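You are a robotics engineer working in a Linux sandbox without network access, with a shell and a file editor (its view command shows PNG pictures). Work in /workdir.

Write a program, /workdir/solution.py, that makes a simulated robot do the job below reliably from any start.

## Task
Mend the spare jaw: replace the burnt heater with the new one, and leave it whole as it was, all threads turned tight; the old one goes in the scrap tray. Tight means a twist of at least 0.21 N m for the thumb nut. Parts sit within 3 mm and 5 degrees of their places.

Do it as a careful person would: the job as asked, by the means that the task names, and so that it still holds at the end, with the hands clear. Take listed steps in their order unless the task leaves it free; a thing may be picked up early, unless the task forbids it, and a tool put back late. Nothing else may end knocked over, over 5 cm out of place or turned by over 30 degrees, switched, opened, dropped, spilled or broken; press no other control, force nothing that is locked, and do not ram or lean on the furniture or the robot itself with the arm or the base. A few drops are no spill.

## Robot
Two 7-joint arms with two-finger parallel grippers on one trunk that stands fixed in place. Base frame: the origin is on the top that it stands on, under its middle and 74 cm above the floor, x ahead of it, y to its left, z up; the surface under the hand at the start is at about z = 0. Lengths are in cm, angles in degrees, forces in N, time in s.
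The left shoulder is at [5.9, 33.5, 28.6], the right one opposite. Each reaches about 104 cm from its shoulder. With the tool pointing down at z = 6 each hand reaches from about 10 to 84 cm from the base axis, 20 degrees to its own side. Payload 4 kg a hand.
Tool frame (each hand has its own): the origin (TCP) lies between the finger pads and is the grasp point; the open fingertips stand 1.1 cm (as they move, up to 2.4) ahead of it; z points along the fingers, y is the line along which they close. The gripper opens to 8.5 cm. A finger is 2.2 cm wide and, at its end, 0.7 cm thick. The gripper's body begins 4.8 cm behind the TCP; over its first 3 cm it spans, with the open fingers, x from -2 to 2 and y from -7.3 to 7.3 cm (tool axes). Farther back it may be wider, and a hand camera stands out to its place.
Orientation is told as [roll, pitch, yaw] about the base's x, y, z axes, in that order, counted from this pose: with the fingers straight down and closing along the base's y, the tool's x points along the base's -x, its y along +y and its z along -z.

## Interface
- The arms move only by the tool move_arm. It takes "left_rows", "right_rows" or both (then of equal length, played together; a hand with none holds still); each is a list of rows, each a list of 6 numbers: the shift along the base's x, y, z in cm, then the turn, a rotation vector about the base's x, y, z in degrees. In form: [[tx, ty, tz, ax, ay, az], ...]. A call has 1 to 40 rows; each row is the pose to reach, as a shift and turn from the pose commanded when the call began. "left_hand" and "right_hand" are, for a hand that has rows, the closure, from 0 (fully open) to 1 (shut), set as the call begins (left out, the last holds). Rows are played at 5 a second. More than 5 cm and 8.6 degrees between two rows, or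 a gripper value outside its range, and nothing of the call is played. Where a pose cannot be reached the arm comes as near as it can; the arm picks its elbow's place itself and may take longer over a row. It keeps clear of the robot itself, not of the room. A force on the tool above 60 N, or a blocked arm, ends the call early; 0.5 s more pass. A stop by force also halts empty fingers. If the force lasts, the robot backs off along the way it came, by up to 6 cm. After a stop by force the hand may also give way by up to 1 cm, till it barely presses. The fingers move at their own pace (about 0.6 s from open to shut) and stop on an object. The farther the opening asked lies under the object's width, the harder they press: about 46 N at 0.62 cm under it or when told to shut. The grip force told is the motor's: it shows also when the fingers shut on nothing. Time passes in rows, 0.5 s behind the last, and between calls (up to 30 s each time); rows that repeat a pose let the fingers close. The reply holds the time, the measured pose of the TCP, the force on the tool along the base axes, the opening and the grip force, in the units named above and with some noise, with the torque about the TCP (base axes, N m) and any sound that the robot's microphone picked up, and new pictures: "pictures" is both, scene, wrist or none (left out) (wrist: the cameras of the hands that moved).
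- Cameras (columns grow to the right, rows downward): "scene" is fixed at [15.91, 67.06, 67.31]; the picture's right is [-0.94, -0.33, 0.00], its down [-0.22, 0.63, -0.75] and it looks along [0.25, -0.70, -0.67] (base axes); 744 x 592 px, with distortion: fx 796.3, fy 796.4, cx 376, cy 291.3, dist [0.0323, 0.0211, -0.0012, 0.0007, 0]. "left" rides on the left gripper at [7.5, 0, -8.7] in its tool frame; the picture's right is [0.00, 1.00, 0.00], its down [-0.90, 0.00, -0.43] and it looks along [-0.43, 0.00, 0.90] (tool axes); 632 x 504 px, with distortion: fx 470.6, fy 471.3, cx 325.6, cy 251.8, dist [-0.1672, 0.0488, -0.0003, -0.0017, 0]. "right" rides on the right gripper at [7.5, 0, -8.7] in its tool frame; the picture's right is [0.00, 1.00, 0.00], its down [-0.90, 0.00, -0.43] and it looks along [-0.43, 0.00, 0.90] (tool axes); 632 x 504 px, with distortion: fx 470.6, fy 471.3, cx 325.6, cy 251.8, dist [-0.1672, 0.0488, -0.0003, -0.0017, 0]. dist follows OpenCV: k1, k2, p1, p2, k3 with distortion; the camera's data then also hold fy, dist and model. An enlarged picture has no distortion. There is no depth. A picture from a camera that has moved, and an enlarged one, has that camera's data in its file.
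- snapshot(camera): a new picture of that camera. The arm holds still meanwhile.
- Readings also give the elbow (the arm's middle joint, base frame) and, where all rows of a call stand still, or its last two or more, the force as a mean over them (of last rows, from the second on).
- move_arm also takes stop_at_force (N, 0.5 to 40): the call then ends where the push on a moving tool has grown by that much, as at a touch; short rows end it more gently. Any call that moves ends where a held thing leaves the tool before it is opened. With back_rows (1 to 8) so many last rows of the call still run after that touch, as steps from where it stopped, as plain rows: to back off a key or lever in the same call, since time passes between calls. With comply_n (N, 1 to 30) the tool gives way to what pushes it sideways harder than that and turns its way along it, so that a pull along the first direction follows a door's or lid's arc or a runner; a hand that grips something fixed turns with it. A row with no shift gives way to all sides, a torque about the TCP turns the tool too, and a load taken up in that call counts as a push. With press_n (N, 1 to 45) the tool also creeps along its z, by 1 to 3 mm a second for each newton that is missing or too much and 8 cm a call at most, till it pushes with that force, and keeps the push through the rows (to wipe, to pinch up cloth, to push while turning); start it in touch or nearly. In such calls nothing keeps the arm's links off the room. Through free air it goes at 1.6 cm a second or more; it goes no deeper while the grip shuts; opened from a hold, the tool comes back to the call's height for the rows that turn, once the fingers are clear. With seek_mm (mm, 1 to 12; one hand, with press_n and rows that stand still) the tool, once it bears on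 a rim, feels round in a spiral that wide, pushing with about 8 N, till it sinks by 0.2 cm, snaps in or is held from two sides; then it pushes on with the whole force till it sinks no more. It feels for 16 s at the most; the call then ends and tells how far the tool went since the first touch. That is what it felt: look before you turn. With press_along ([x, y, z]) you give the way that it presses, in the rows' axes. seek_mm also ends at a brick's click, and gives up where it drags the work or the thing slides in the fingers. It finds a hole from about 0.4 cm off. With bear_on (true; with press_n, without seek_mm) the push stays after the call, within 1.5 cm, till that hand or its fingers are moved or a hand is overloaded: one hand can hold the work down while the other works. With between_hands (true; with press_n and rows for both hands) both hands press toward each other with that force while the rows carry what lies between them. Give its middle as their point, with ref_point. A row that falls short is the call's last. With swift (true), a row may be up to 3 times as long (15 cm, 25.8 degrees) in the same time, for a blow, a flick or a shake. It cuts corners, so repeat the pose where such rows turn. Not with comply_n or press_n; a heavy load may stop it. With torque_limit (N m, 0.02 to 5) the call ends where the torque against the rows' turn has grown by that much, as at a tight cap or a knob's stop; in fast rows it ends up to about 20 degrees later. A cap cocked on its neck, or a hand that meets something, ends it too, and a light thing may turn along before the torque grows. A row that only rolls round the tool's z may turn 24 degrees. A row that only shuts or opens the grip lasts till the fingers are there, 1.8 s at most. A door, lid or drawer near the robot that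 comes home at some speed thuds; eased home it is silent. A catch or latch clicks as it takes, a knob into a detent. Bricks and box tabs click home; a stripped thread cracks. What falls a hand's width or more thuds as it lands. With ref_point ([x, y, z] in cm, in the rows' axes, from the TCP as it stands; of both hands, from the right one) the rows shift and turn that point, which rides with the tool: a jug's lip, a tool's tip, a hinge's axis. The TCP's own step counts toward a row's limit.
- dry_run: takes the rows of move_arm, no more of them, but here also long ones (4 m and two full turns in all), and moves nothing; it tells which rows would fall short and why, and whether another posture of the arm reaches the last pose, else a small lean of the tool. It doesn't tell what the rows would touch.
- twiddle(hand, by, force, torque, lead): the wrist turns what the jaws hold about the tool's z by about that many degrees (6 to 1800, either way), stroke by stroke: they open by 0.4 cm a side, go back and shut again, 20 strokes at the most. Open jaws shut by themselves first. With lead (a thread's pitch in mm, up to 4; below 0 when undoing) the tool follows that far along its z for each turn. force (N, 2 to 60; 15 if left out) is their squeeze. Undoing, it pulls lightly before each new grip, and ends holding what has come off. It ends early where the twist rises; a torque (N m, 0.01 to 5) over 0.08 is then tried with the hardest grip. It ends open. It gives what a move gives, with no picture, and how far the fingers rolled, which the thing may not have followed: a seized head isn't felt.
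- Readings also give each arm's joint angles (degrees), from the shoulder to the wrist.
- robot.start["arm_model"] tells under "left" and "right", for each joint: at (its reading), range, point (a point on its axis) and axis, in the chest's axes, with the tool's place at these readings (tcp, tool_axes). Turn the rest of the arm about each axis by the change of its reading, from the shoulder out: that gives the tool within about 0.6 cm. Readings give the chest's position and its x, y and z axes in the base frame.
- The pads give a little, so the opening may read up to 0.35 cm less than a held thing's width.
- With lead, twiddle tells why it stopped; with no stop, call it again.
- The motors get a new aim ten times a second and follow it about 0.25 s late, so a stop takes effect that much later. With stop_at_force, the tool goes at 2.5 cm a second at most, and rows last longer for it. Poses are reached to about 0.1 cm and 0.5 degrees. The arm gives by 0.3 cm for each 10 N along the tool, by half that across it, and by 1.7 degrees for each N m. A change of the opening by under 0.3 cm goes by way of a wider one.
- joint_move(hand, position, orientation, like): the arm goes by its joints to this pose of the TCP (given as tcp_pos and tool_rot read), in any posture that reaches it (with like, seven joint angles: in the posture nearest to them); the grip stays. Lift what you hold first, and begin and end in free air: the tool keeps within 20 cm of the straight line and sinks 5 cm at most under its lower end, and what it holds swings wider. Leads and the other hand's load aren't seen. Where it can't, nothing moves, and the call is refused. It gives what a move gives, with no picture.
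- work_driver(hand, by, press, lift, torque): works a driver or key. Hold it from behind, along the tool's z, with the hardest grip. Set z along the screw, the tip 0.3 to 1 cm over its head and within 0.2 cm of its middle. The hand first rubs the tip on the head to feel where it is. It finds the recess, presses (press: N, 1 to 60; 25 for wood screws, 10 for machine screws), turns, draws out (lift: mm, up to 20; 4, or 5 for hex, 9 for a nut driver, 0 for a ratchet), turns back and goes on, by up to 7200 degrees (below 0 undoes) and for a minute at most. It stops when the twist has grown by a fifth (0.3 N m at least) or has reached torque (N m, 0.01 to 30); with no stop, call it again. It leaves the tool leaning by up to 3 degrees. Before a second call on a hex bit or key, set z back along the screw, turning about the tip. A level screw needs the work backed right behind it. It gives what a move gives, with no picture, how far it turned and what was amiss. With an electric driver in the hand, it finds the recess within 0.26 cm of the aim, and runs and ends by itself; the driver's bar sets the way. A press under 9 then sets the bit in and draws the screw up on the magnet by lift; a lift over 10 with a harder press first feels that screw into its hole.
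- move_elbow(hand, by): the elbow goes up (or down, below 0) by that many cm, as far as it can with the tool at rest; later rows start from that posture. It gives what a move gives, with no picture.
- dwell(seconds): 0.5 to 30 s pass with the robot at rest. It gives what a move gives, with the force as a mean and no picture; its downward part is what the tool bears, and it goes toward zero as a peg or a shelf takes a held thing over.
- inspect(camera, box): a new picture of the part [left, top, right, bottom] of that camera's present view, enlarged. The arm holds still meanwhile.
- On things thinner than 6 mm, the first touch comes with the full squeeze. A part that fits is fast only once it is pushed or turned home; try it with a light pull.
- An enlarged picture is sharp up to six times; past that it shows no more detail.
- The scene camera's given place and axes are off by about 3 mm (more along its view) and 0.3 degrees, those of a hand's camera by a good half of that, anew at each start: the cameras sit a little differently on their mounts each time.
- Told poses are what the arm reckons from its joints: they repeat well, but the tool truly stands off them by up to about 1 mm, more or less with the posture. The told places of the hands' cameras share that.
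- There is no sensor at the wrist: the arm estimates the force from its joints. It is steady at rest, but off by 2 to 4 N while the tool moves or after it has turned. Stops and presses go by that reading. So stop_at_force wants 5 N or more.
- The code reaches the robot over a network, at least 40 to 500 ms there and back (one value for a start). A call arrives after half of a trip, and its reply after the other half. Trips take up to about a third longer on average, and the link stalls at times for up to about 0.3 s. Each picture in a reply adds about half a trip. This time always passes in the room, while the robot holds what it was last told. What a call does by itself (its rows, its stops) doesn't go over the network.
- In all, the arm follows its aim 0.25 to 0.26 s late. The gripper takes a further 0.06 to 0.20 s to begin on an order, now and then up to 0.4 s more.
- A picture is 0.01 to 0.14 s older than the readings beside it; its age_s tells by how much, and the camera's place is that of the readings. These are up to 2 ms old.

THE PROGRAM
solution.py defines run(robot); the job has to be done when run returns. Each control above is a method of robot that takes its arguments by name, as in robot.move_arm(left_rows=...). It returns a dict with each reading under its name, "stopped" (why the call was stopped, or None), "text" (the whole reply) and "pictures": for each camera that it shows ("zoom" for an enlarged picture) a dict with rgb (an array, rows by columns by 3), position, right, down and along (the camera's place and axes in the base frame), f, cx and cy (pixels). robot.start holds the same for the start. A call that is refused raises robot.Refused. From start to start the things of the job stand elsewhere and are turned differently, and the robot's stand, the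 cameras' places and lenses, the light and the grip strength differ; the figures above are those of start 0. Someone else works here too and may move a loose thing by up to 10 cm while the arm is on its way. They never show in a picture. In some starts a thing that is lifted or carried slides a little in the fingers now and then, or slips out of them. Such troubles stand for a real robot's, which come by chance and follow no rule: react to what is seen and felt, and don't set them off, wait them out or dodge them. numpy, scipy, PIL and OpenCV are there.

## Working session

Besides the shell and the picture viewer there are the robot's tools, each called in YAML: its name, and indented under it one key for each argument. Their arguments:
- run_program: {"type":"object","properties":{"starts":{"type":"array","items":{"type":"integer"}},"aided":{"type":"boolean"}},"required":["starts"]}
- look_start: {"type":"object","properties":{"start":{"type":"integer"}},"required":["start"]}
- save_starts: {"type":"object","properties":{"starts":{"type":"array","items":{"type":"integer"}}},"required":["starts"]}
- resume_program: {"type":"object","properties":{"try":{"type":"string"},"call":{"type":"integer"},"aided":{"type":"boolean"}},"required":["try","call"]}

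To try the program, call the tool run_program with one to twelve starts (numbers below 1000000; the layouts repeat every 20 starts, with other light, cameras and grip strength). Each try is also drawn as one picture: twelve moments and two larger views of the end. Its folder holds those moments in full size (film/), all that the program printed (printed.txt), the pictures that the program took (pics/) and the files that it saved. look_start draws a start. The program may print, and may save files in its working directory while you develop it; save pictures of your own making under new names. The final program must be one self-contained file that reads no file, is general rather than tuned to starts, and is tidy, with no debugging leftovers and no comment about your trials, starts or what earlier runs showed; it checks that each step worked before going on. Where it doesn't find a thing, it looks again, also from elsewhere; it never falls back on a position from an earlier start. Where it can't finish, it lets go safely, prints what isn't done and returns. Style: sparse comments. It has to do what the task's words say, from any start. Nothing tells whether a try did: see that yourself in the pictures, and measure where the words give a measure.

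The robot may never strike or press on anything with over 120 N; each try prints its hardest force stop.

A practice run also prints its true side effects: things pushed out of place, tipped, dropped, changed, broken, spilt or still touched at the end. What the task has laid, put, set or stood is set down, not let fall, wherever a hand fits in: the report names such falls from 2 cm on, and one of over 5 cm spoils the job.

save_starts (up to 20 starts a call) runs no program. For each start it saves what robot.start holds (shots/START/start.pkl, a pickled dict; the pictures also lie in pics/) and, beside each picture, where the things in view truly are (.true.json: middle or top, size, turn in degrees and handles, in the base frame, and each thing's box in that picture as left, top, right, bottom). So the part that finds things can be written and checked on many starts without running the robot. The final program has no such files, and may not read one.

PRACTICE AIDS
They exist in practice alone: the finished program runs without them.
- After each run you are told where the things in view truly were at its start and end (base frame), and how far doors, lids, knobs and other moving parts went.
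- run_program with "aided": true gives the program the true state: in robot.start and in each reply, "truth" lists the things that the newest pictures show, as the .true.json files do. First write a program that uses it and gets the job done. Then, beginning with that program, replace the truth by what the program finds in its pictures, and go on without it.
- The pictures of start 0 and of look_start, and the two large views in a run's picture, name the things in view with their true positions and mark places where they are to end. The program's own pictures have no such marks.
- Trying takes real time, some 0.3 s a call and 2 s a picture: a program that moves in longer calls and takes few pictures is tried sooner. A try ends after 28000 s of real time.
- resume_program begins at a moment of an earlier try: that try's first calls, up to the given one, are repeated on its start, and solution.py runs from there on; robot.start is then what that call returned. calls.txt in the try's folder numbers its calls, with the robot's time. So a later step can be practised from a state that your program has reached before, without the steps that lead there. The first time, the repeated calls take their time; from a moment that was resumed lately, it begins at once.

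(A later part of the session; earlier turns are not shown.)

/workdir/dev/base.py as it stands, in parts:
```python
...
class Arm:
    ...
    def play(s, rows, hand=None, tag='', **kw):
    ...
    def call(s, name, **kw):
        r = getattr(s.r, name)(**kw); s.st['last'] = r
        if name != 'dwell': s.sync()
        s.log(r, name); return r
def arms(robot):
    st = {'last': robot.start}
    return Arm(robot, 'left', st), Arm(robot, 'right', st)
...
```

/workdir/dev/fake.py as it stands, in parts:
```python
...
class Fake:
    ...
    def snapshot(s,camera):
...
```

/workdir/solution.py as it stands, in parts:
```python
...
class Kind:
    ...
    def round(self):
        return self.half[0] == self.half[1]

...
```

```bash
cd /workdir && tail -32 runs/011_start313/log.txt | cut -c1-260; grep -n "find_jaw" runs/011_start3{02,17}/log.txt | cut -c1-200
```

```text
#35 t63 mo l 11 {'t_hand': 0.65} [12.28, 2.84, 12.59] [-0.1, -12.1, 155.5] F [1.1, -1.3, -0.8] Mz -0.56 w 2.94 j [53, 24, -21, 120, -1, 46, -48] 
  = approach 58 3.00 -> Plan(left 26.1 None [[12.0, 3.0, 13.0, 156.0, -12.0], [35.0, 20.0, 3.0, 180.0, -12.0]]) 
#36 snap left [('new he', [12.2, 3.1, 0.8], 156.0, 0), ('crimp ', [26.5, 0.0, 5.0], -90.0, 0), ('thumb ', [26.5, 6.2, 8.2], -90.0, 0), ('thumb ', [26.5, -6.2, 8.2], -90.0, 0), ('scrap ', [26.5, -25.0, 1.5], -90.0, 0)]
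  = part_candidates new heater [11.9, 3.04] 12.00 -> ((0.98 12.50 3.04 155.00) (0.47 1.90 -3.36 20.00) (0.32 22.10 6.64 90.00)) 
  = fit_part new heater (12.50 3.04 155.00) -> ([12.17, 3.19, 155.72] 0.86) 
  = sight new heater<on the bench [12.17, 3.19, 155.72]> [11.9, 3.04] 12.00 -> True 
#37 t64 mo l 2  [12.62, 2.98, 7.52] [0.0, -12.1, 155.7] F [2.1, -0.6, 0.2] Mz -0.44 w 2.94 j [55, 30, -19, 123, 1, 36, -48] 
#38 snap left [('new he', [12.2, 3.1, 0.8], 156.0, 0), ('crimp ', [26.5, 0.0, 5.0], -90.0, 0), ('thumb ', [26.5, 6.2, 8.2], -90.0, 0), ('thumb ', [26.5, -6.2, 8.2], -90.0, 0), ('scrap ', [26.5, -25.0, 1.5], -90.0, 0)]
  = part_candidates new heater [12.17, 3.19] 12.00 -> ((0.94 12.57 2.99 155.00) (0.44 2.17 -3.41 20.00) (0.37 5.77 -1.01 45.00)) 
  = fit_part new heater (12.57 2.99 155.00) -> ([12.16, 3.22, 155.68] 0.72) 
  = sight new heater<on the bench [12.16, 3.22, 155.68]> [12.17, 3.19] 12.00 -> True 
#39 t65 mo l 1  [12.62, 2.99, 7.53] [0.0, -12.0, 155.8] F [1.5, -1.4, -0.5] Mz -0.5 w 2.94 j [55, 30, -19, 123, 1, 36, -48] 
#40 t68 mo l 11 {'_force': 9} [12.58, 3.03, 3.3] [0.0, -12.0, 155.8] F [-1.3, -0.7, 0.3] Mz -0.09 w 2.94 j [56, 36, -17, 124, 3, 29, -49] 
#41 t69 mo l 1  [12.58, 3.02, 3.33] [0.0, -12.0, 155.8] F [-0.5, 0.0, 0.1] Mz -0.06 w 2.94 j [56, 36, -17, 124, 2, 29, -49] 
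#42 t70 mo l 1 {'t_hand': 1.0} [12.62, 3.05, 3.32] [0.0, -12.0, 155.8] F [-1.3, 0.5, -1.0] Mz -0.07 w 1.61 j [56, 36, -17, 124, 3, 29, -49] 
#43 t71 mo l 5  [12.63, 3.08, 12.57] [0.0, -12.0, 155.8] F [-1.0, 0.9, -1.4] Mz -0.05 w 1.61 j [53, 23, -20, 120, -1, 46, -47] 
  = plan (.) 3.00 3.70 -> 16 
#45 t74 mo l 8  [35.46, 20.07, 12.55] [-0.1, -12.1, 179.9] F [-0.7, -2.0, 0.5] Mz -0.15 w 0.0 j [15, 25, -6, 114, -2, 52, -20] 
  = approach 16 -> Plan(left 8.5 None [[35.0, 20.0, 13.0, 180.0, -12.0], [35.0, 20.0, 3.0, 180.0, -12.0]]) 
>> set_down new heater<in the hand [12.16, 3.22, 155.68]> on the bench [35.49, 20.0, 3.28, 179.96, -12.0]
new heater: it is no longer in the fingers
>> back_off
#46 t74 mo l 1  [35.43, 20.03, 12.59] [-0.2, -12.0, 179.8] F [-0.5, -1.7, 0.4] Mz -0.16 w 0.0 j [15, 25, -6, 114, -2, 52, -20] !! stopped in row 1 (left hand): the held thing left the tool; the commanded pose is now the measured one
Stopped: it left the fingers.
>> back_off
#47 t76 mo l 1 {'t_hand': 0.86} [35.44, 20.03, 12.58] [-0.2, -12.0, 179.8] F [-0.9, -1.4, 0.4] Mz -0.15 w 1.21 j [15, 25, -6, 114, -2, 52, -20] 
#48 t77 mo l 1  [35.44, 20.03, 12.58] [-0.2, -12.0, 179.8] F [-0.4, -1.1, 0.4] Mz -0.13 w 1.21 j [15, 25, -6, 114, -2, 52, -20] 
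#49 t77 mo l 1  [35.44, 20.03, 12.58] [-0.2, -12.0, 179.8] F [-0.2, -1.3, 0.1] Mz -0.16 w 1.21 j [15, 25, -6, 114, -2, 52, -20] 
#50 t79 mo l 7  [35.4, 20.1, 38.05] [0.2, 0.1, 179.7] F [-0.3, 0.7, -1.0] Mz -0.13 w 1.21 j [16, 1, -7, 92, 0, 87, -23] 
#51 t86 jo l 0  [45.44, 32.88, 73.04] [-65.1, 0.0, 90.2] F [-0.7, 2.9, 1.1] Mz 0.04 w 1.21 j [2, -20, 1, 75, 2, 60, 88] 
Not done: take the jaw apart; put the burnt heater in the scrap tray; fit the new heater; put the bar and the sleeves back; tighten both thumb nuts.
CPU 10
runs/011_start302/log.txt:22:  = find_jaw 4 -> [32.65, -0.03, 270.04] (4.5s)
runs/011_start317/log.txt:22:  = find_jaw 4 -> [21.03, -11.07, 269.87] (4.7s)
```

```bash
cd /workdir && grep -v "^  = is_caught" runs/011_start301/log.txt | grep -A32 "bring burnt" | cut -c1-250
```

```text
>> bring burnt heater<on the jaw [26.54, 5.06, 270.18]> in the scrap tray
>> pick burnt heater<on the jaw [26.54, 5.06, 270.18]> in the scrap tray
  = plan (.) 3.00 3.70 -> 74 
#161 t453 mo r 8 {'t_hand': 0.65} [26.6, 5.55, 12.57] [-0.3, -11.9, -89.6] F [0.4, 0.2, 2.1] Mz 0.1 w 2.94 j [64, 36, -2, 92, 7, 62, 21] 
  = approach 74 3.00 -> Plan(right 19.6 None [[27.0, 6.0, 13.0, 270.0, -12.0], [27.0, -20.0, 4.0, 270.0, -12.0]]) 
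#162 t457 mo r 15 {'_force': 9} [26.56, 5.57, 6.76] [-0.2, -11.9, -89.6] F [-0.6, 1.3, 1.4] Mz 0.02 w 2.94 j [64, 42, -2, 95, 7, 54, 20] 
#163 t458 mo r 1  [26.55, 5.55, 6.75] [-0.2, -11.9, -89.6] F [-0.7, 1.3, 1.3] Mz 0.0 w 2.94 j [64, 42, -2, 95, 7, 54, 20] 
#164 t460 mo r 1 {'t_hand': 1.0} [26.55, 5.55, 6.76] [-0.2, -11.9, -90.1] F [-0.9, 1.4, 1.4] Mz 0.01 w 1.6 j [64, 42, -2, 95, 7, 54, 20] 
#165 t463 mo r 12  [26.54, 5.61, 12.59] [-0.2, -11.8, -90.1] F [-0.1, 1.0, -1.6] Mz -0.19 w 0.0 j [64, 36, -2, 92, 7, 62, 20] 
  = plan (.) 3.00 3.70 -> 24 
#167 t464 mo r 7  [26.57, 5.52, 12.6] [-0.2, -11.9, -90.2] F [-0.2, 1.7, -1.5] Mz -0.21 w 0.0 j [63, 36, -3, 92, 7, 63, 20] !! stopped in row 1 (right hand): the held thing left the tool; the commanded pose is now the measured one
burnt heater: it left the fingers
>> back_off
#168 t465 mo r 1  [26.53, 5.56, 12.63] [-0.2, -11.8, -90.1] F [0.2, 1.6, -1.5] Mz -0.21 w 0.0 j [63, 36, -3, 92, 7, 62, 20] 
>> pick burnt heater<lost [26.54, 5.06, 270.18]> in the scrap tray
>> find burnt heater<lost [26.54, 5.06, 270.18]>
  = plan (. .) -> 45 
#170 t467 mo r 3 {'t_hand': 0.01} [26.54, 9.88, 22.94] [0.2, 0.1, -90.2] F [-1.0, -0.2, -1.6] Mz -0.14 w 8.38 j [60, 26, -6, 87, 3, 67, 23] 
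  = approach 45 8.50 -> Plan(right 0.8 None [[27.0, 10.0, 23.0, 270.0, 0.0], [27.0, 10.0, 23.0, 270.0, 0.0]]) 
#171 snap right [('new he', [18.2, 18.8, 0.8], 85.0, 0), ('crimp ', [-1.1, 15.9, 1.0], -135.0, 0), ('spacer', [11.1, 16.1, 0.8], -60.0, 0), ('spacer', [7.0, 10.0, 0.8], -60.0, 0), ('thumb ', [27.0, 24.0, 0.8], -107.0, 0), ('thumb ', [39.0, -17.9, 0.8
  = part_candidates burnt heater [26.54, 5.06] 19.00 -> ((0.57 18.14 18.66 90.00) (0.55 25.94 16.06 0.00) (0.55 27.54 16.06 0.00) (0.54 31.14 -1.34 90.00)) 
  = sight burnt heater<lost [26.54, 5.06, 270.18]> [26.54, 5.06] 19.00 -> False 
  = plan (. .) -> 50 
#172 t468 mo r 1  [26.52, 9.88, 22.89] [0.1, 0.1, -90.1] F [-0.8, -0.3, -1.4] Mz -0.13 w 8.38 j [60, 26, -6, 87, 3, 66, 23] 
#173 t470 mo r 5  [32.33, 4.68, 38.02] [0.1, 0.3, -90.2] F [-1.1, 1.8, -0.9] Mz -0.17 w 8.38 j [51, 20, -6, 68, 2, 91, 33] 
#174 t478 jo r 0  [29.93, 1.21, 38.0] [-0.2, -0.1, 129.8] F [0.5, 0.3, -0.5] Mz -0.16 w 8.38 j [55, 14, 0, 77, 0, 89, -105] 
#176 t480 mo r 4 {'t_hand': 0.01} [29.53, 1.34, 22.78] [0.4, -0.1, 129.9] F [-0.6, 0.3, 0.2] Mz -0.07 w 8.38 j [55, 19, -1, 98, 0, 63, -106] 
  = approach 50 8.50 -> Plan(right 7.5 [55.0, 14.0, 0.0, 77.0, -0.0, 89.0, -105.0] [[30.0, 1.0, 23.0, 130.0, 0.0], [30.0, 1.0, 23.0, 130.0, 0.0]]) 
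#177 snap right [('new he', [18.2, 18.8, 0.8], 85.0, 0), ('crimp ', [-1.1, 15.9, 1.0], -135.0, 0), ('spacer', [11.1, 16.1, 0.8], -60.0, 0), ('spacer', [7.0, 10.0, 0.8], -60.0, 0), ('thumb ', [27.0, 24.0, 0.8], -107.0, 0), ('thumb ', [39.0, -17.9, 0.8
  = part_candidates burnt heater [26.54, 5.06] 19.00 -> ((0.92 18.34 18.66 85.00) (0.55 27.74 -5.74 0.00) (0.55 24.74 -12.74 5.00) (0.55 31.34 -1.94 90.00)) 
  = sight burnt heater<lost [26.54, 5.06, 270.18]> [26.54, 5.06] 19.00 -> False 
  = plan (. .) -> 47 
#179 t483 mo r 7 {'t_hand': 0.01} [34.15, 5.02, 30.24] [0.0, 0.2, -179.9] F [1.0, -1.7, -2.2] Mz -0.17 w 8.38 j [47, 24, -10, 78, 4, 79, -57] 
```

```bash
cd /workdir && for n in 305 310 315 318; do echo "-- $n"; grep -E "^>> pick .*heater|'t_hand': 1.0\}.* w 1\.[56]|w 0\.0 |^[a-z]|fit_held.*heater" runs/011_start$n/log.txt | cut -c1-175 | uniq | head -9; done
cat dev/base.py > solution.py; cat >> solution.py <<'E'
def run(robot):
    L, R = arms(robot)
    L.call('dwell', seconds=0.5)
    for i in range(8):
        L.call('dwell', seconds=1.0)
        print([(t['centre'], t['tilt']) for t in robot.snapshot(camera='left')['truth'] if 'new' in t['name']])
E
```

```text
-- 305
>> pick new heater<on the bench [3.7, 9.62, 318.78]> on the bench
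new heater: no way to take it was found
>> pick new heater<on the bench [3.65, 9.96, 319.03]> on the bench
#56 t90 mo r 1 {'t_hand': 1.0} [3.33, 10.15, 3.29] [0.1, -11.8, -41.3] F [-0.3, -1.8, -0.8] Mz 0.02 w 0.0 j [93, 45, -9, 99, 19, 47, 25] 
new heater: the fingers did not close on it
>> pick new heater<on the bench [3.74, 9.84, 318.61]> on the bench
>> pick new heater<lost [3.74, 9.84, 318.61]> on the bench
#73 t110 mo r 1 {'t_hand': 1.0} [-2.76, 14.36, 3.12] [0.0, 0.2, -41.3] F [2.6, -1.4, 3.0] Mz -0.04 w 1.61 j [93, 44, -12, 99, 13, 38, 27] 
  = fit_held new heater [31.04, 14.03, 9.48] -> ([0.06, 0.0, -0.14, 0.25, -0.01] 0.91) 
-- 310
>> pick new heater<on the bench [14.51, 25.43, 273.1]> on the bench
#38 t79 mo r 1 {'t_hand': 1.0} [14.5, 23.62, 3.36] [0.0, 23.8, -86.8] F [-0.7, 0.6, -1.0] Mz -0.05 w 1.6 j [69, 45, -14, 105, 24, 8, -6] 
  = fit_held new heater [14.98, 11.9, 9.29] -> ([-0.02, 0.03, -0.14, 1.58, 0.25] 0.75) 
>> pick burnt heater<on the jaw [26.53, 9.97, 270.05]> in the scrap tray
#176 t446 mo r 1 {'t_hand': 1.0} [26.5, 10.47, 6.8] [0.0, -12.0, -90.2] F [0.5, -0.2, -0.4] Mz -0.03 w 1.6 j [57, 48, -18, 84, 19, 62, 8] 
  = fit_held burnt heater [26.47, -14.78, 9.3] -> ([-0.19, 0.0, 0.14, 1.31, 0.21] 0.73) 
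>> pick new heater<on the bench [15.01, 12.03, 270.22]> on the jaw
#196 t476 mo r 1 {'t_hand': 1.0} [15.02, 12.11, 3.11] [0.1, 0.2, -90.0] F [-2.2, -0.4, 0.5] Mz -0.14 w 1.6 j [64, 45, -23, 103, 27, 38, -12] 
  = fit_held new heater [26.59, 9.95, 9.51] -> ([0.14, 0.06, -0.02, 0.61, 0.17] 0.82) 
-- 315
>> pick new heater<on the bench [13.24, 4.45, 298.03]> on the bench
#43 t104 mo l 1 {'t_hand': 1.0} [13.87, 3.17, 3.36] [0.1, 36.2, -62.3] F [0.0, -0.5, -1.4] Mz -0.07 w 1.6 j [51, 56, -32, 97, 18, 70, 152] 
#46 t108 mo l 5  [13.9, -13.0, 12.54] [0.2, 35.7, -45.1] F [0.4, -0.8, -2.1] Mz -0.1 w 0.0 j [57, 60, -32, 62, 6, 94, 142] !! heard: thud
new heater: it is no longer in the fingers
#47 t109 mo l 1  [13.92, -12.97, 12.56] [0.1, 35.7, -45.2] F [0.2, -0.6, -2.4] Mz -0.12 w 0.0 j [57, 59, -32, 62, 6, 93, 142] !! stopped in row 1 (left hand): the held thing l
-- 318
>> pick new heater<on the bench [22.05, 26.49, 330.93]> on the bench
#42 t71 mo l 1 {'t_hand': 1.0} [22.66, 26.59, 3.38] [-0.2, -23.6, 151.6] F [-0.2, 2.7, 0.1] Mz -0.01 w 1.6 j [13, 37, -15, 134, 17, 35, -15] 
  = fit_held new heater [10.99, -12.07, 9.25] -> ([0.08, -0.02, 0.0, -0.26, 0.24] 0.96) 
thumb nut: no way to take it was found
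```

resume_program:
  try: "011_start313"
  call: 43
  aided: true

```text
start 313: the program ran to its end; ended at 85 s after 17 calls; force stops 0; side effects: sj heater is still touched; picture: runs/012_start313/film.png
truly, at the start (base frame, cm): new heater middle [12.2, 3.1, 0.8], turned 156.0 degrees; crimp bar middle [26.5, 0.0, 5.0], turned -90.0 degrees; spacer sleeve middle [26.5, 6.2, 6.6], turned -90.0 degrees; spacer sleeve middle [26.5, -6.2, 6.6], turned -90.0 degrees; thumb nut middle [26.5, 6.2, 8.2], turned -90.0 degrees; thumb nut middle [26.5, -6.2, 8.2], turned -90.0 degrees; scrap top [26.5, -25.0, 0.5], turned -90.0 degrees; leaflet middle [54.0, -7.9, 13.3], turned -71.0 degrees; scrap tray middle [26.5, -25.0, 1.5], turned -90.0 degrees
truly, at the end (base frame, cm): new heater middle [12.2, 3.2, 10.0], turned 156.0 degrees; crimp bar middle [26.5, 0.0, 5.0], turned -90.0 degrees; spacer sleeve middle [26.5, 6.2, 6.6], turned -90.0 degrees; thumb nut middle [26.5, 6.2, 8.2], turned -90.0 degrees; scrap top [26.5, -25.0, 0.5], turned -90.0 degrees; scrap tray middle [26.5, -25.0, 1.5], turned -90.0 degrees; leaflet middle [54.0, -7.9, 13.3], turned -71.0 degrees
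t=72.3 dwell l [12.62, 3.09, 12.54] [0.0, -12.0, 155.8] e [ 0.01  0.   -0.05] F [-0.4, 0.6, -1.8] M [-0.08, -0.06, -0.07] w 1.61 45.2 j [53, 24, -20, 120, -1, 46, -47]
t=73.9 dwell l [12.63, 3.09, 12.54] [0.0, -12.0, 155.8] e [ 0.02  0.   -0.05] F [-0.8, 0.3, -1.6] M [-0.02, -0.14, -0.07] w 1.61 45.3 j [53, 24, -20, 120, -1, 46, -47]
[([12.2, 3.2, 10.0], 0)]
t=75.5 dwell l [12.63, 3.09, 12.54] [0.0, -12.0, 155.8] e [ 0.02  0.   -0.05] F [-1.3, 0.5, -1.7] M [-0.03, -0.22, -0.07] w 1.61 45.4 j [53, 24, -20, 120, -1, 46, -47]
[([12.2, 3.2, 10.0], 0)]
t=77.1 dwell l [12.63, 3.09, 12.54] [0.0, -12.0, 155.8] e [ 0.02  0.   -0.05] F [-0.9, 0.6, -1.8] M [-0.02, -0.19, -0.08] w 1.61 45.8 j [53, 24, -20, 120, -1, 46, -47]
[([12.2, 3.2, 10.0], 0)]
t=78.8 dwell l [12.63, 3.09, 12.54] [0.0, -12.0, 155.8] e [ 0.02  0.   -0.05] F [-0.8, 0.5, -1.9] M [-0.01, -0.19, -0.11] w 1.61 45.6 j [53, 24, -20, 120, -1, 46, -47]
[([12.2, 3.2, 10.0], 0)]
t=80.4 dwell l [12.63, 3.09, 12.54] [0.0, -12.0, 155.8] e [ 0.02  0.   -0.05] F [-0.4, 0.4, -2.1] M [0.01, -0.1, -0.11] w 1.61 45.5 j [53, 24, -20, 120, -1, 46, -47]
[([12.2, 3.2, 10.0], 0)]
t=82.0 dwell l [12.63, 3.09, 12.54] [0.0, -12.0, 155.8] e [ 0.02  0.   -0.05] F [0.3, 0.6, -2.2] M [-0.02, 0.02, -0.09] w 1.61 45.4 j [53, 24, -20, 120, -1, 46, -47]
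[([12.2, 3.2, 10.0], 0)]
t=83.7 dwell l [12.63, 3.09, 12.54] [0.0, -12.0, 155.8] e [ 0.02  0.   -0.05] F [0.8, 0.6, -1.6] M [-0.04, 0.06, -0.11] w 1.61 45.6 j [53, 24, -20, 120, -1, 46, -47]
[([12.2, 3.2, 10.0], 0)]
t=85.3 dwell l [12.63, 3.09, 12.54] [0.0, -12.0, 155.8] e [ 0.02  0.   -0.05] F [0.8, 0.9, -1.6] M [-0.09, 0.05, -0.08] w 1.61 45.5 j [53, 24, -20, 120, -1, 46, -47]
[([12.2, 3.2, 10.0], 0)]
```

```bash
cd /workdir && for n in 301 305 310 318; do echo "-- $n"; grep -E "fit_held" runs/011_start$n/log.txt | sed 's/  = fit_held //; s/\[[^]]*\] ->//' | cut -c1-80 | paste - - - ; done
cat dev/base.py > solution.py; cat >> solution.py <<'E'
def run(robot):
    import sys; sys.stdout = open("log.txt", "w", buffering=1)
    L, R = arms(robot)
    for i in range(8):
        r = L.play([[2.85, 2.13, 0, 0, 0, 3]], pictures='wrist')
        print([(np.round(t['centre'] - L.p, 2).tolist(), t['tilt']) for t in r['truth'] if 'new' in t['name']])
E
```

```text
-- 301
thumb nut  ([-0.0, -0.04, -0.03, 0.59, -0.0] 0.85) 	thumb nut  ([0.16, 0.06, -0.03, 0.09, -0.0] 0.93) 	spacer sleeve  ([0.19, -0.09, 0.03, -0.19, -0.0] 0.83) 
spacer sleeve  ([0.07, -0.02, -0.02, 0.57, 0.0] 0.75) 	crimp bar  ([-0.03, -0.02, -0.13, 0.18, 0.26] 0.78) 	
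-- 305
new heater  ([0.06, 0.0, -0.14, 0.25, -0.01] 0.91) 	thumb nut  ([0.03, -0.03, 0.04, 0.19, -0.0] 1.00) 	thumb nut  ([-0.02, -0.01, 0.12, -0.27, -0.0] 0.98) 
spacer sleeve  ([0.08, -0.03, 0.12, -0.72, 0.0] 0.94) 	spacer sleeve  ([0.05, -0.03, 0.12, -0.88, 0.0] 0.91) 	
-- 310
new heater  ([-0.02, 0.03, -0.14, 1.58, 0.25] 0.75) 	thumb nut  ([0.22, 0.02, -0.03, 0.11, -0.0] 0.78) 	thumb nut  ([0.12, 0.07, -0.06, 0.49, 0.0] 0.76) 
spacer sleeve  ([0.21, 0.1, -0.05, -0.38, 0.0] 0.68) 	spacer sleeve  ([0.26, -0.02, -0.13, -0.22, -0.0] 0.87) 	crimp bar  ([0.06, -0.02, 0.06, 0.06, -0.04] 0.71) 
burnt heater  ([-0.19, 0.0, 0.14, 1.31, 0.21] 0.73) 	new heater  ([0.14, 0.06, -0.02, 0.61, 0.17] 0.82) 	new heater  ([0.01, 0.01, 0.07, 0.95, -0.17] 0.80) 
crimp bar  ([0.0, -0.02, 0.1, 0.62, 0.14] 0.79) 	crimp bar  ([0.03, 0.02, 0.03, 0.43, -0.01] 0.77) 	spacer sleeve  ([0.17, 0.02, -0.11, 0.42, -0.0] 0.78) 
spacer sleeve  ([0.02, -0.02, 0.0, 0.71, 0.0] 0.70) 	spacer sleeve  ([0.0, 0.08, -0.1, -0.11, 0.0] 0.73) 	spacer sleeve  ([-0.01, 0.05, 0.12, 0.02, -0.0] 0.74) 
thumb nut  ([0.08, -0.09, -0.07, -0.13, -0.0] 0.78) 	thumb nut  ([-0.12, -0.06, -0.03, -0.0, -0.0] 0.85) 	thumb nut  ([0.13, -0.06, -0.05, -0.38, 0.0] 0.74) 
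thumb nut  ([0.02, -0.07, -0.0, -0.19, 0.0] 0.86) 		
-- 318
new heater  ([0.08, -0.02, 0.0, -0.26, 0.24] 0.96) 	thumb nut  ([-0.0, 0.01, -0.05, 0.07, -0.0] 0.83) 	
```

resume_program:
  try: "011_start313"
  call: 43
  aided: true

```text
start 313: the program ran to its end; ended at 78 s after 8 calls; force stops 0; side effects: sj heater is still touched; picture: runs/013_start313/film.png
truly, at the start (base frame, cm): new heater middle [12.2, 3.1, 0.8], turned 156.0 degrees; crimp bar middle [26.5, 0.0, 5.0], turned -90.0 degrees; spacer sleeve middle [26.5, 6.2, 6.6], turned -90.0 degrees; spacer sleeve middle [26.5, -6.2, 6.6], turned -90.0 degrees; thumb nut middle [26.5, 6.2, 8.2], turned -90.0 degrees; thumb nut middle [26.5, -6.2, 8.2], turned -90.0 degrees; scrap top [26.5, -25.0, 0.5], turned -90.0 degrees; leaflet middle [54.0, -7.9, 13.3], turned -71.0 degrees; scrap tray middle [26.5, -25.0, 1.5], turned -90.0 degrees
truly, at the end (base frame, cm): new heater middle [35.1, 20.1, 9.8], turned 180.0 degrees; crimp bar middle [26.5, 0.0, 5.0], turned -90.0 degrees; spacer sleeve middle [26.5, 6.2, 6.6], turned -90.0 degrees; spacer sleeve middle [26.5, -6.2, 6.6], turned -90.0 degrees; thumb nut middle [26.5, 6.2, 8.2], turned -90.0 degrees; thumb nut middle [26.5, -6.2, 8.2], turned -90.0 degrees; scrap top [26.5, -25.0, 0.5], turned -90.0 degrees; leaflet middle [54.0, -7.9, 13.3], turned -71.0 degrees
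```

```bash
cd /workdir && cut -c1-150 runs/013_start313/log.txt
```

```text
t=72.0  l [15.47, 5.16, 12.61] [0.0, -12.1, 158.6] e [ 0.01 -0.06  0.02] F [0.1, -0.3, -1.6] M [0.01, -0.03, -0.06] w 1.61 45.9 j [48, 22, -19, 122, -
[([-0.37, 0.14, -2.51], 0)]
t=72.8  l [18.39, 7.37, 12.64] [0.0, -12.0, 161.7] e [0.08 0.02 0.05] F [-1.1, 0.5, -1.6] M [-0.02, -0.17, -0.14] w 1.61 45.8 j [42, 21, -18, 123, -2,
[([-0.39, 0.13, -2.54], 0)]
t=73.6  l [21.17, 9.51, 12.6] [-0.1, -11.9, 164.5] e [0.01 0.03 0.01] F [-0.9, -1.2, -0.8] M [0.19, -0.11, -0.13] w 1.61 46.6 j [37, 21, -16, 123, -2,
[([-0.37, 0.09, -2.5], 0)]
t=74.4  l [23.98, 11.61, 12.54] [0.1, -12.0, 167.5] e [-0.03  0.   -0.05] F [-1.7, 1.6, -1.6] M [-0.18, -0.35, -0.08] w 1.61 46.0 j [32, 21, -14, 123,
[([-0.38, 0.09, -2.54], 0)]
t=75.2  l [26.84, 13.72, 12.56] [-0.1, -11.9, 170.5] e [-0.02 -0.02 -0.03] F [-0.8, -0.3, -1.5] M [0.01, -0.13, -0.14] w 1.61 45.4 j [27, 22, -12, 122
[([-0.44, 0.08, -2.46], 0)]
t=76.0  l [29.72, 15.83, 12.6] [0.1, -11.9, 173.4] e [ 0.01 -0.04  0.01] F [0.6, -0.1, -0.7] M [0.06, -0.01, -0.1] w 1.61 45.6 j [23, 22, -10, 120, -2
[([-0.42, 0.07, -2.5], 0)]
t=76.8  l [32.52, 17.97, 12.56] [0.0, -11.9, 176.9] e [-0.04 -0.03 -0.03] F [-1.6, -1.4, -2.8] M [0.25, -0.27, -0.13] w 1.61 45.5 j [19, 24, -8, 118, 
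[([-0.42, 0.03, -2.66], 0)]
t=77.6  l [35.45, 20.12, 12.56] [0.2, -12.0, 179.8] e [ 0.04 -0.01 -0.03] F [-1.4, -1.0, -1.7] M [0.14, -0.29, -0.12] w 1.61 46.2 j [15, 25, -6, 114, 
[([-0.45, -0.02, -2.76], 0)]
```

```bash
cd /workdir && cat build.sh && wc -l src/* && ls dev runs
```

```text
#!/bin/sh
# build.sh [extra files]: concatenate src into solution.py
cd /workdir && cat src/head.py src/kin.py src/view.py src/edges.py src/things.py src/find.py src/room.py src/plan.py src/arm.py src/job.py "$@" > solution.py && python -c "import ast;ast.parse(open('solution.py').read())" && wc -l solution.py
  143 src/arm.py
  101 src/edges.py
  114 src/find.py
   55 src/head.py
  509 src/job.py
   36 src/kin.py
  138 src/plan.py
   76 src/room.py
   68 src/things.py
   60 src/view.py
 1300 total
dev:
base.py
data8.py
e1.py
e2.py
e3.py
e4.py
e5.py
e6.py
e7.py
e8.py
fake.py
fakeall.sh
lib.py
mont.py
pre.py
t_parts.py
trace.py

runs:
002_start0
003_start0
004_start0
005_start0
005_start19
005_start2
005_start8
006_start0
007_start0
007_start2
007_start22
007_start23
007_start3
007_start8
008_start0
008_start20
008_start40
008_start42
008_start43
008_start48
008_start60
008_start62
008_start63
008_start68
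009_start100
009_start102
009_start108
009_start116
009_start119
009_start120
009_start122
009_start128
010_start204
010_start205
010_start206
010_start210
010_start211
010_start213
010_start214
010_start215
011_start300
011_start301
011_start302
011_start304
011_start305
011_start310
011_start311
011_start313
011_start314
011_start315
011_start317
011_start318
012_start313
013_start313
```

```bash
cd /workdir && cat src/head.py src/kin.py src/view.py src/edges.py src/things.py
```

```text
"""Replace the burnt heater of the spare sealing jaw.

Lengths are in cm and angles in degrees, in the robot's base frame. A thing's pose is
(x, y, yaw); a hand's pose is (x, y, z, yaw, pitch), with the fingers down at pitch 0.
"""
from copy import copy
from dataclasses import dataclass
from itertools import product

import cv2
import numpy as np
from scipy import ndimage
from scipy.optimize import least_squares
from scipy.spatial.distance import cdist
from scipy.spatial.transform import Rotation

UP = np.array([0.0, 0.0, 1.0])
DOWN = np.diag([-1.0, 1.0, -1.0])


class Mishap(Exception):
    """A step did not go as it should."""


def turn(vector):
    return Rotation.from_rotvec(vector, degrees=True).as_matrix()


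def turn_z(angle):
    return turn(UP * angle)


def turn_between(a, b):
    return Rotation.from_matrix(b @ np.swapaxes(a, -1, -2)).as_rotvec(degrees=True)


def tool_axes(yaw, pitch):
    angles = np.stack(np.broadcast_arrays(pitch, yaw), -1)
    return Rotation.from_euler("yz", angles, degrees=True).as_matrix() @ DOWN


def wrap(angle, period=360.0):
    return (angle + period / 2) % period - period / 2


def ramp(values, low, high):
    return np.clip((values - low) / (high - low), 0, 1)


def at_height(poses, z):
    poses = np.array(poses, float)
    poses[..., 2] = z
    return poses


class Chain:
    """The joints of one arm. All methods work on batches of postures."""

    def __init__(self, model, start):
        chest, origin = np.array(start["chest axes"]), np.array(start["chest position"])
        self.zero = np.array(model["at"])
        self.limits = np.array(model["range"])
        self.axes = np.array(model["axis"]) @ chest
        self.axes /= np.linalg.norm(self.axes, axis=1, keepdims=True)
        self.points = np.array(model["point"] + [model["tcp"]]) @ chest + origin
        self.tool = Rotation.from_matrix((np.array(model["tool_axes"]) @ chest).T).as_matrix()
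        self.skew = np.cross(np.eye(3), self.axes[:, None])

    def frames(self, q):
        angles = np.radians(q - self.zero)[:, :, None, None]
        turns = np.eye(3) + np.sin(angles) * self.skew + (1 - np.cos(angles)) * (self.skew @ self.skew)
        rot = np.tile(np.eye(3), (len(q), 1, 1))
        points, axes = [np.tile(self.points[0], (len(q), 1))], []
        for i in range(7):
            axes.append(rot @ self.axes[i])
            rot = rot @ turns[:, i]
            points.append(points[-1] + rot @ (self.points[i + 1] - self.points[i]))
        return np.stack(points, 1), np.stack(axes, 1), rot @ self.tool

    def step(self, q, pos, rot, free=np.ones(7)):
        """One least-motion step towards a pose; also gives how far off the pose was."""
        points, axes, now = self.frames(q)
        lever = np.cross(axes, points[:, 7:] - points[:, :7]) / 30
        jac = np.concatenate([lever, axes], 2) * free[:, None]
        error = np.hstack([(pos - points[:, 7]) / 30, np.radians(turn_between(now, rot))])
        gram = np.swapaxes(jac, 1, 2) @ jac + 1e-4 * np.eye(6)
        move = np.degrees(jac @ np.linalg.solve(gram, error[..., None]))[..., 0]
        move /= np.maximum(1, np.abs(move).max(1, keepdims=True) / 25)
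        return q + move, 30 * np.linalg.norm(error, axis=1)


class View:
    """A picture with its camera. `mount` corrects the camera's told place and axes."""

    def __init__(self, picture, mount=None, opening=None):
        self.rgb = np.asarray(picture["rgb"], np.float32)[..., :3]
        self.smooth = cv2.GaussianBlur(self.rgb, (0, 0), 0.8)
        self.opening = opening
        self.size = np.array(self.rgb.shape[1::-1])
        self.told_position = np.array(picture["position"], float)
        told = np.array([picture["right"], picture["down"], picture["along"]])
        self.told_axes = Rotation.from_matrix(told).as_matrix()
        self.focal = np.array([picture["f"], picture.get("fy", picture["f"])])
        self.centre = np.array([picture["cx"], picture["cy"]])
        self.dist = picture.get("dist", np.zeros(5))
        self.set_mount(np.zeros(6) if mount is None else mount)
        self.sort_colours()

    def sort_colours(self):
        """Rate each pixel, from 0 to 1, as green table top, as red, as yellow and as lit."""
        red, green, blue = np.log(self.smooth + 6).transpose(2, 0, 1)
        tint = np.stack([green - red, green - blue, green])
        greenish = (tint[0] > 0.15) & (tint[1] > 0) & (tint[1] < 0.4)
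        usual = np.median(tint[:, greenish], 1) if greenish.mean() > 0.02 else np.array([0.32, 0.2, 4.7])
        over_red, over_blue, light = tint - usual[:, None, None].astype(np.float32)
        self.lit = ramp(light, -1.1, -0.8)
        self.table = ramp(over_red, -0.22, -0.14) * ramp(-np.abs(over_blue), -0.3, -0.2)
        self.red = ramp(-over_red, 0.6, 0.75) * ramp(-over_blue, -0.1, 0.05)
        self.yellow = ramp(over_blue, 0.4, 0.6) * ramp(-over_red, 0.3, 0.4)

    def set_mount(self, mount):
        self.position = self.told_position + mount[:3] @ self.told_axes
        self.axes = turn(mount[3:]) @ self.told_axes

    def project(self, points):
        local = (points - self.position) @ self.axes.T
        depth = np.maximum(local[..., 2], 1e-3)
        x, y = local[..., 0] / depth, local[..., 1] / depth
        k1, k2, p1, p2, k3 = self.dist
        r2 = np.minimum(x * x + y * y, 2.0)
        gain = 1 + r2 * (k1 + r2 * (k2 + r2 * k3))
        u = x * gain + 2 * p1 * x * y + p2 * (r2 + 2 * x * x)
        v = y * gain + 2 * p2 * x * y + p1 * (r2 + 2 * y * y)
        return np.clip(np.stack([u, v], -1) * self.focal + self.centre, -1e4, 1e4)

    def sample(self, image, pixels, outside=0.0):
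        """Values of an image at a 2-D array of pixels."""
        return cv2.remap(image, pixels.astype(np.float32), None, cv2.INTER_LINEAR,
                         borderMode=cv2.BORDER_CONSTANT, borderValue=(outside,) * 3)

    def sees(self, points):
        """Which points lie in the picture and not behind the fingers."""
        pixels = self.project(points)
        inside = ((pixels > 4) & (pixels < self.size - 5)).all(-1)
        if self.opening is None:
            return inside
        side, low = np.moveaxis((pixels - self.centre) / self.focal, -1, 0)
        beyond = np.abs(side) - 0.039 * self.opening
        return inside & ~((beyond > -0.01) & (low > 0.07) & (beyond < 0.12 + 1.2 * (low - 0.07)))


@dataclass
class Edges:
    """Points on a thing's edges in its own frame, with outward normals.

    `sign` tells whether the picture gets redder (1) or less red (-1) outwards; 0 is any change.
    """
    points: np.ndarray
    normals: np.ndarray
    sign: np.ndarray

    def __add__(self, other):
        return Edges(*(np.concatenate([a, b]) for a, b in zip(vars(self).values(), vars(other).values())))

    def only(self, keep):
        return Edges(self.points[keep], self.normals[keep], self.sign[keep])


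def rectangle(half_x, half_y, z, centre=(0, 0), sign=0, step=0.2):
    points, normals = [], []
    for across, half in enumerate((half_x, half_y)):
        reach = (half_y, half_x)[across] - 0.2
        along = np.linspace(-reach, reach, int(max(8, 2 * reach / step)))[:, None] * np.eye(3)[1 - across]
        for normal in (np.eye(3)[across], -np.eye(3)[across]):
            points.append(along + normal * half + [*centre, z])
            normals.append(along * 0 + normal)
    return Edges(np.vstack(points), np.vstack(normals), np.full(sum(map(len, points)), sign))


def circle(radius, z, centre=(0, 0), count=48):
    angles = np.linspace(0, 2 * np.pi, count, endpoint=False)
    normals = np.stack([np.cos(angles), np.sin(angles), 0 * angles], 1)
    return Edges(normals * radius + [*centre, z], normals, np.zeros(count, int))


def hidden(points, eye, boxes):
    """Which points have one of the boxes (low corner, high corner) between them and the eye."""
    ray = eye - points
    ray = np.where(np.abs(ray) < 1e-9, 1e-9, ray)
    result = np.zeros(len(points), bool)
    for box in boxes:
        a, b = (np.array(box)[:, None] - points) / ray
        enter, leave = np.minimum(a, b).max(1), np.maximum(a, b).min(1)
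        result |= (enter < leave) & (leave > 0) & (enter < 1)
    return result


def match_edges(view, edges, rot, origin, reach):
    """For each edge point in sight, the nearby pixel on a picture edge that runs the same way."""
    points = edges.points @ rot.T + origin
    pixels = view.project(points)
    along = view.project(points + 0.01 * np.cross(UP, edges.normals) @ rot.T) - pixels
    normals = along[:, ::-1] * [-1, 1] / (np.linalg.norm(along, axis=1, keepdims=True) + 1e-9)
    outward = view.project(points + 0.01 * edges.normals @ rot.T) - pixels
    normals *= np.sign((normals * outward).sum(1, keepdims=True))
    steps = np.arange(-reach - 1, reach + 1.1, 0.5)
    profile = view.sample(view.smooth, pixels[:, None] + normals[:, None] * steps[:, None])
    slope = profile[:, 2:] - profile[:, :-2]
    signed = edges.sign[:, None] * (slope[..., 0] - slope[..., 1])
    strength = np.where(edges.sign[:, None] == 0, np.linalg.norm(slope, axis=2), signed)
    steps = steps[1:-1]
    peaks = (strength[:, 1:-1] >= strength[:, 2:]) & (strength[:, 1:-1] > strength[:, :-2])
    rating = peaks * np.sqrt(np.maximum(strength[:, 1:-1], 0)) * np.exp(-0.5 * (steps[1:-1] / reach) ** 2)
    best, rows = rating.argmax(1) + 1, np.arange(len(points))
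    before, peak, after = (strength[rows, best + k] for k in (-1, 0, 1))
    offset = steps[best] + 0.25 * (before - after) / np.minimum(before - 2 * peak + after, -1e-6)
    seen = view.sees(points)
    weight = np.where(rating.max(1) > 0, np.clip((peak - 2) / 6, 0, 1), 0)
    return edges.points[seen], (pixels + normals * offset[:, None])[seen], normals[seen], weight[seen]


def fit_edges(targets, guess, spread, reaches, tolerance=1.0):
    """Adjust some values till the edges of each target (view, shape, place) meet those of its picture.

    `place(values, view)` gives the shape's pose. Returns the values and the share of edge points that fit.
    """
    values = guess = np.array(guess, float)

    def misses(values, matches):
        parts = []
        for (view, _, place), (points, pixels, normals, _) in zip(targets, matches):
            rot, origin = place(values, view)
            parts.append(((view.project(points @ rot.T + origin) - pixels) * normals).sum(1))
        return np.concatenate(parts)

    for reach in reaches:
        matches = []
        for view, shape, place in targets:
            rot, origin = place(values, view)
            matches.append(match_edges(view, shape((view.position - origin) @ rot), rot, origin, reach))
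        weight = np.concatenate([match[3] for match in matches])
        if len(weight) < 12:
            return values, 0.0

        def cost(values):
            miss = misses(values, matches) * 4 / reach
            return np.r_[weight * np.sign(miss) * np.sqrt(np.log1p(miss ** 2)), (values - guess) / spread]

        values = least_squares(cost, values, x_scale=spread, max_nfev=15).x
    return values, float(np.mean(weight * (np.abs(misses(values, matches)) < tolerance)))


STUD = 6.2
PLATE_HALF = (11.5, 5.24)
TRAY_HALF = (8.0, 5.5)
TRAY_FLOOR = 0.5


@dataclass(frozen=True)
class Kind:
    """A sort of loose part. Its frame has the origin under its middle and x along its length."""
    name: str
    half: tuple
    height: float
    seat: float
    bite: float
    opening: float
    bore: float = 0.0
    dark: bool = False

    @property
    def round(self):
        return self.half[0] == self.half[1]

    def edges(self, eye):
        if self.round:
            return circle(self.half[0], self.height) + circle(self.bore, self.height, count=32)
        if self.bore:
            holes = circle(self.bore, self.height, (STUD, 0), 24) + circle(self.bore, self.height, (-STUD, 0), 24)
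            return rectangle(*self.half, self.height, step=0.3) + holes
        edges = rectangle(self.half[0], self.half[1] - 0.04, self.height, step=0.3)
        ends = edges.only(edges.normals[:, 0] != 0)
        seams = Edges(ends.points - 0.8 * ends.normals, ends.normals, ends.sign)
        facing = (edges.normals[:, 0] != 0) & (((eye - edges.points) * edges.normals).sum(1) > 0.5)
        edges.points[facing, 2] = 0
        return edges + seams


NUT = Kind("thumb nut", (1.47, 1.47), 1.6, seat=7.4, bite=0.2, opening=4.2, bore=0.43)
SLEEVE = Kind("spacer sleeve", (1.05, 1.05), 1.6, seat=5.8, bite=0.45, opening=3.6, bore=0.47)
BAR = Kind("crimp bar", (7.5, 1.5), 1.8, seat=4.0, bite=0.45, opening=4.4, bore=0.47)
HEATER = Kind("new heater", (4.5, 0.8), 1.6, seat=3.5, bite=0.75, opening=3.0)
BURNT = Kind("burnt heater", (4.5, 0.8), 1.6, seat=3.5, bite=0.75, opening=3.0, dark=True)

JAW_BLOCKS = [((-8.25, -2.45, 0), (8.25, 2.45, 3.9)), ((-2.7, 2.5, 0), (2.7, 4.7, 3.0)),
              ((-7.7, -1.7, 4), (7.7, 1.7, 6.1)),
              ((-STUD - 1.6, -1.6, 5), (-STUD + 1.6, 1.6, 9.1)), ((STUD - 1.6, -1.6, 5), (STUD + 1.6, 1.6, 9.1))]


def jaw_edges(eye):
    """The fixed edges of the jaw: its red plate, the label on it and the brass body."""
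    plate = rectangle(*PLATE_HALF, 0.74, (0, 0.24), sign=-1)
    plate.points[((eye - plate.points) * plate.normals).sum(1) > 0, 2] = 0
    body = rectangle(8.29, 2.51, 4.0, sign=1)
    body = body.only(((eye - body.points) * body.normals).sum(1) < 0)
    edges = plate + rectangle(7.53, 0.715, 0.79, (0, -3.92), sign=1) + body
    return edges.only(~hidden(edges.points, eye, JAW_BLOCKS))


def fingertip_edges(_):
    """The front and inner edges of the open fingertips, in the tool's frame."""
    run = np.linspace(0, 1, 24)[:, None]
    points, normals = [], []
    for side in (-1, 1):
        points += [([0.86, 4.43, 1.1] + run * [0, 0.45, 0]) * [1, side, 1],
                   ([-0.7, 4.28, 1.1] + run * [1.2, 0, 0]) * [1, side, 1]]
        normals += [0 * run + [1, 0, 0], 0 * run + [0, -side, 0]]
    return Edges(np.vstack(points), np.vstack(normals), np.zeros(4 * len(run), int))
```

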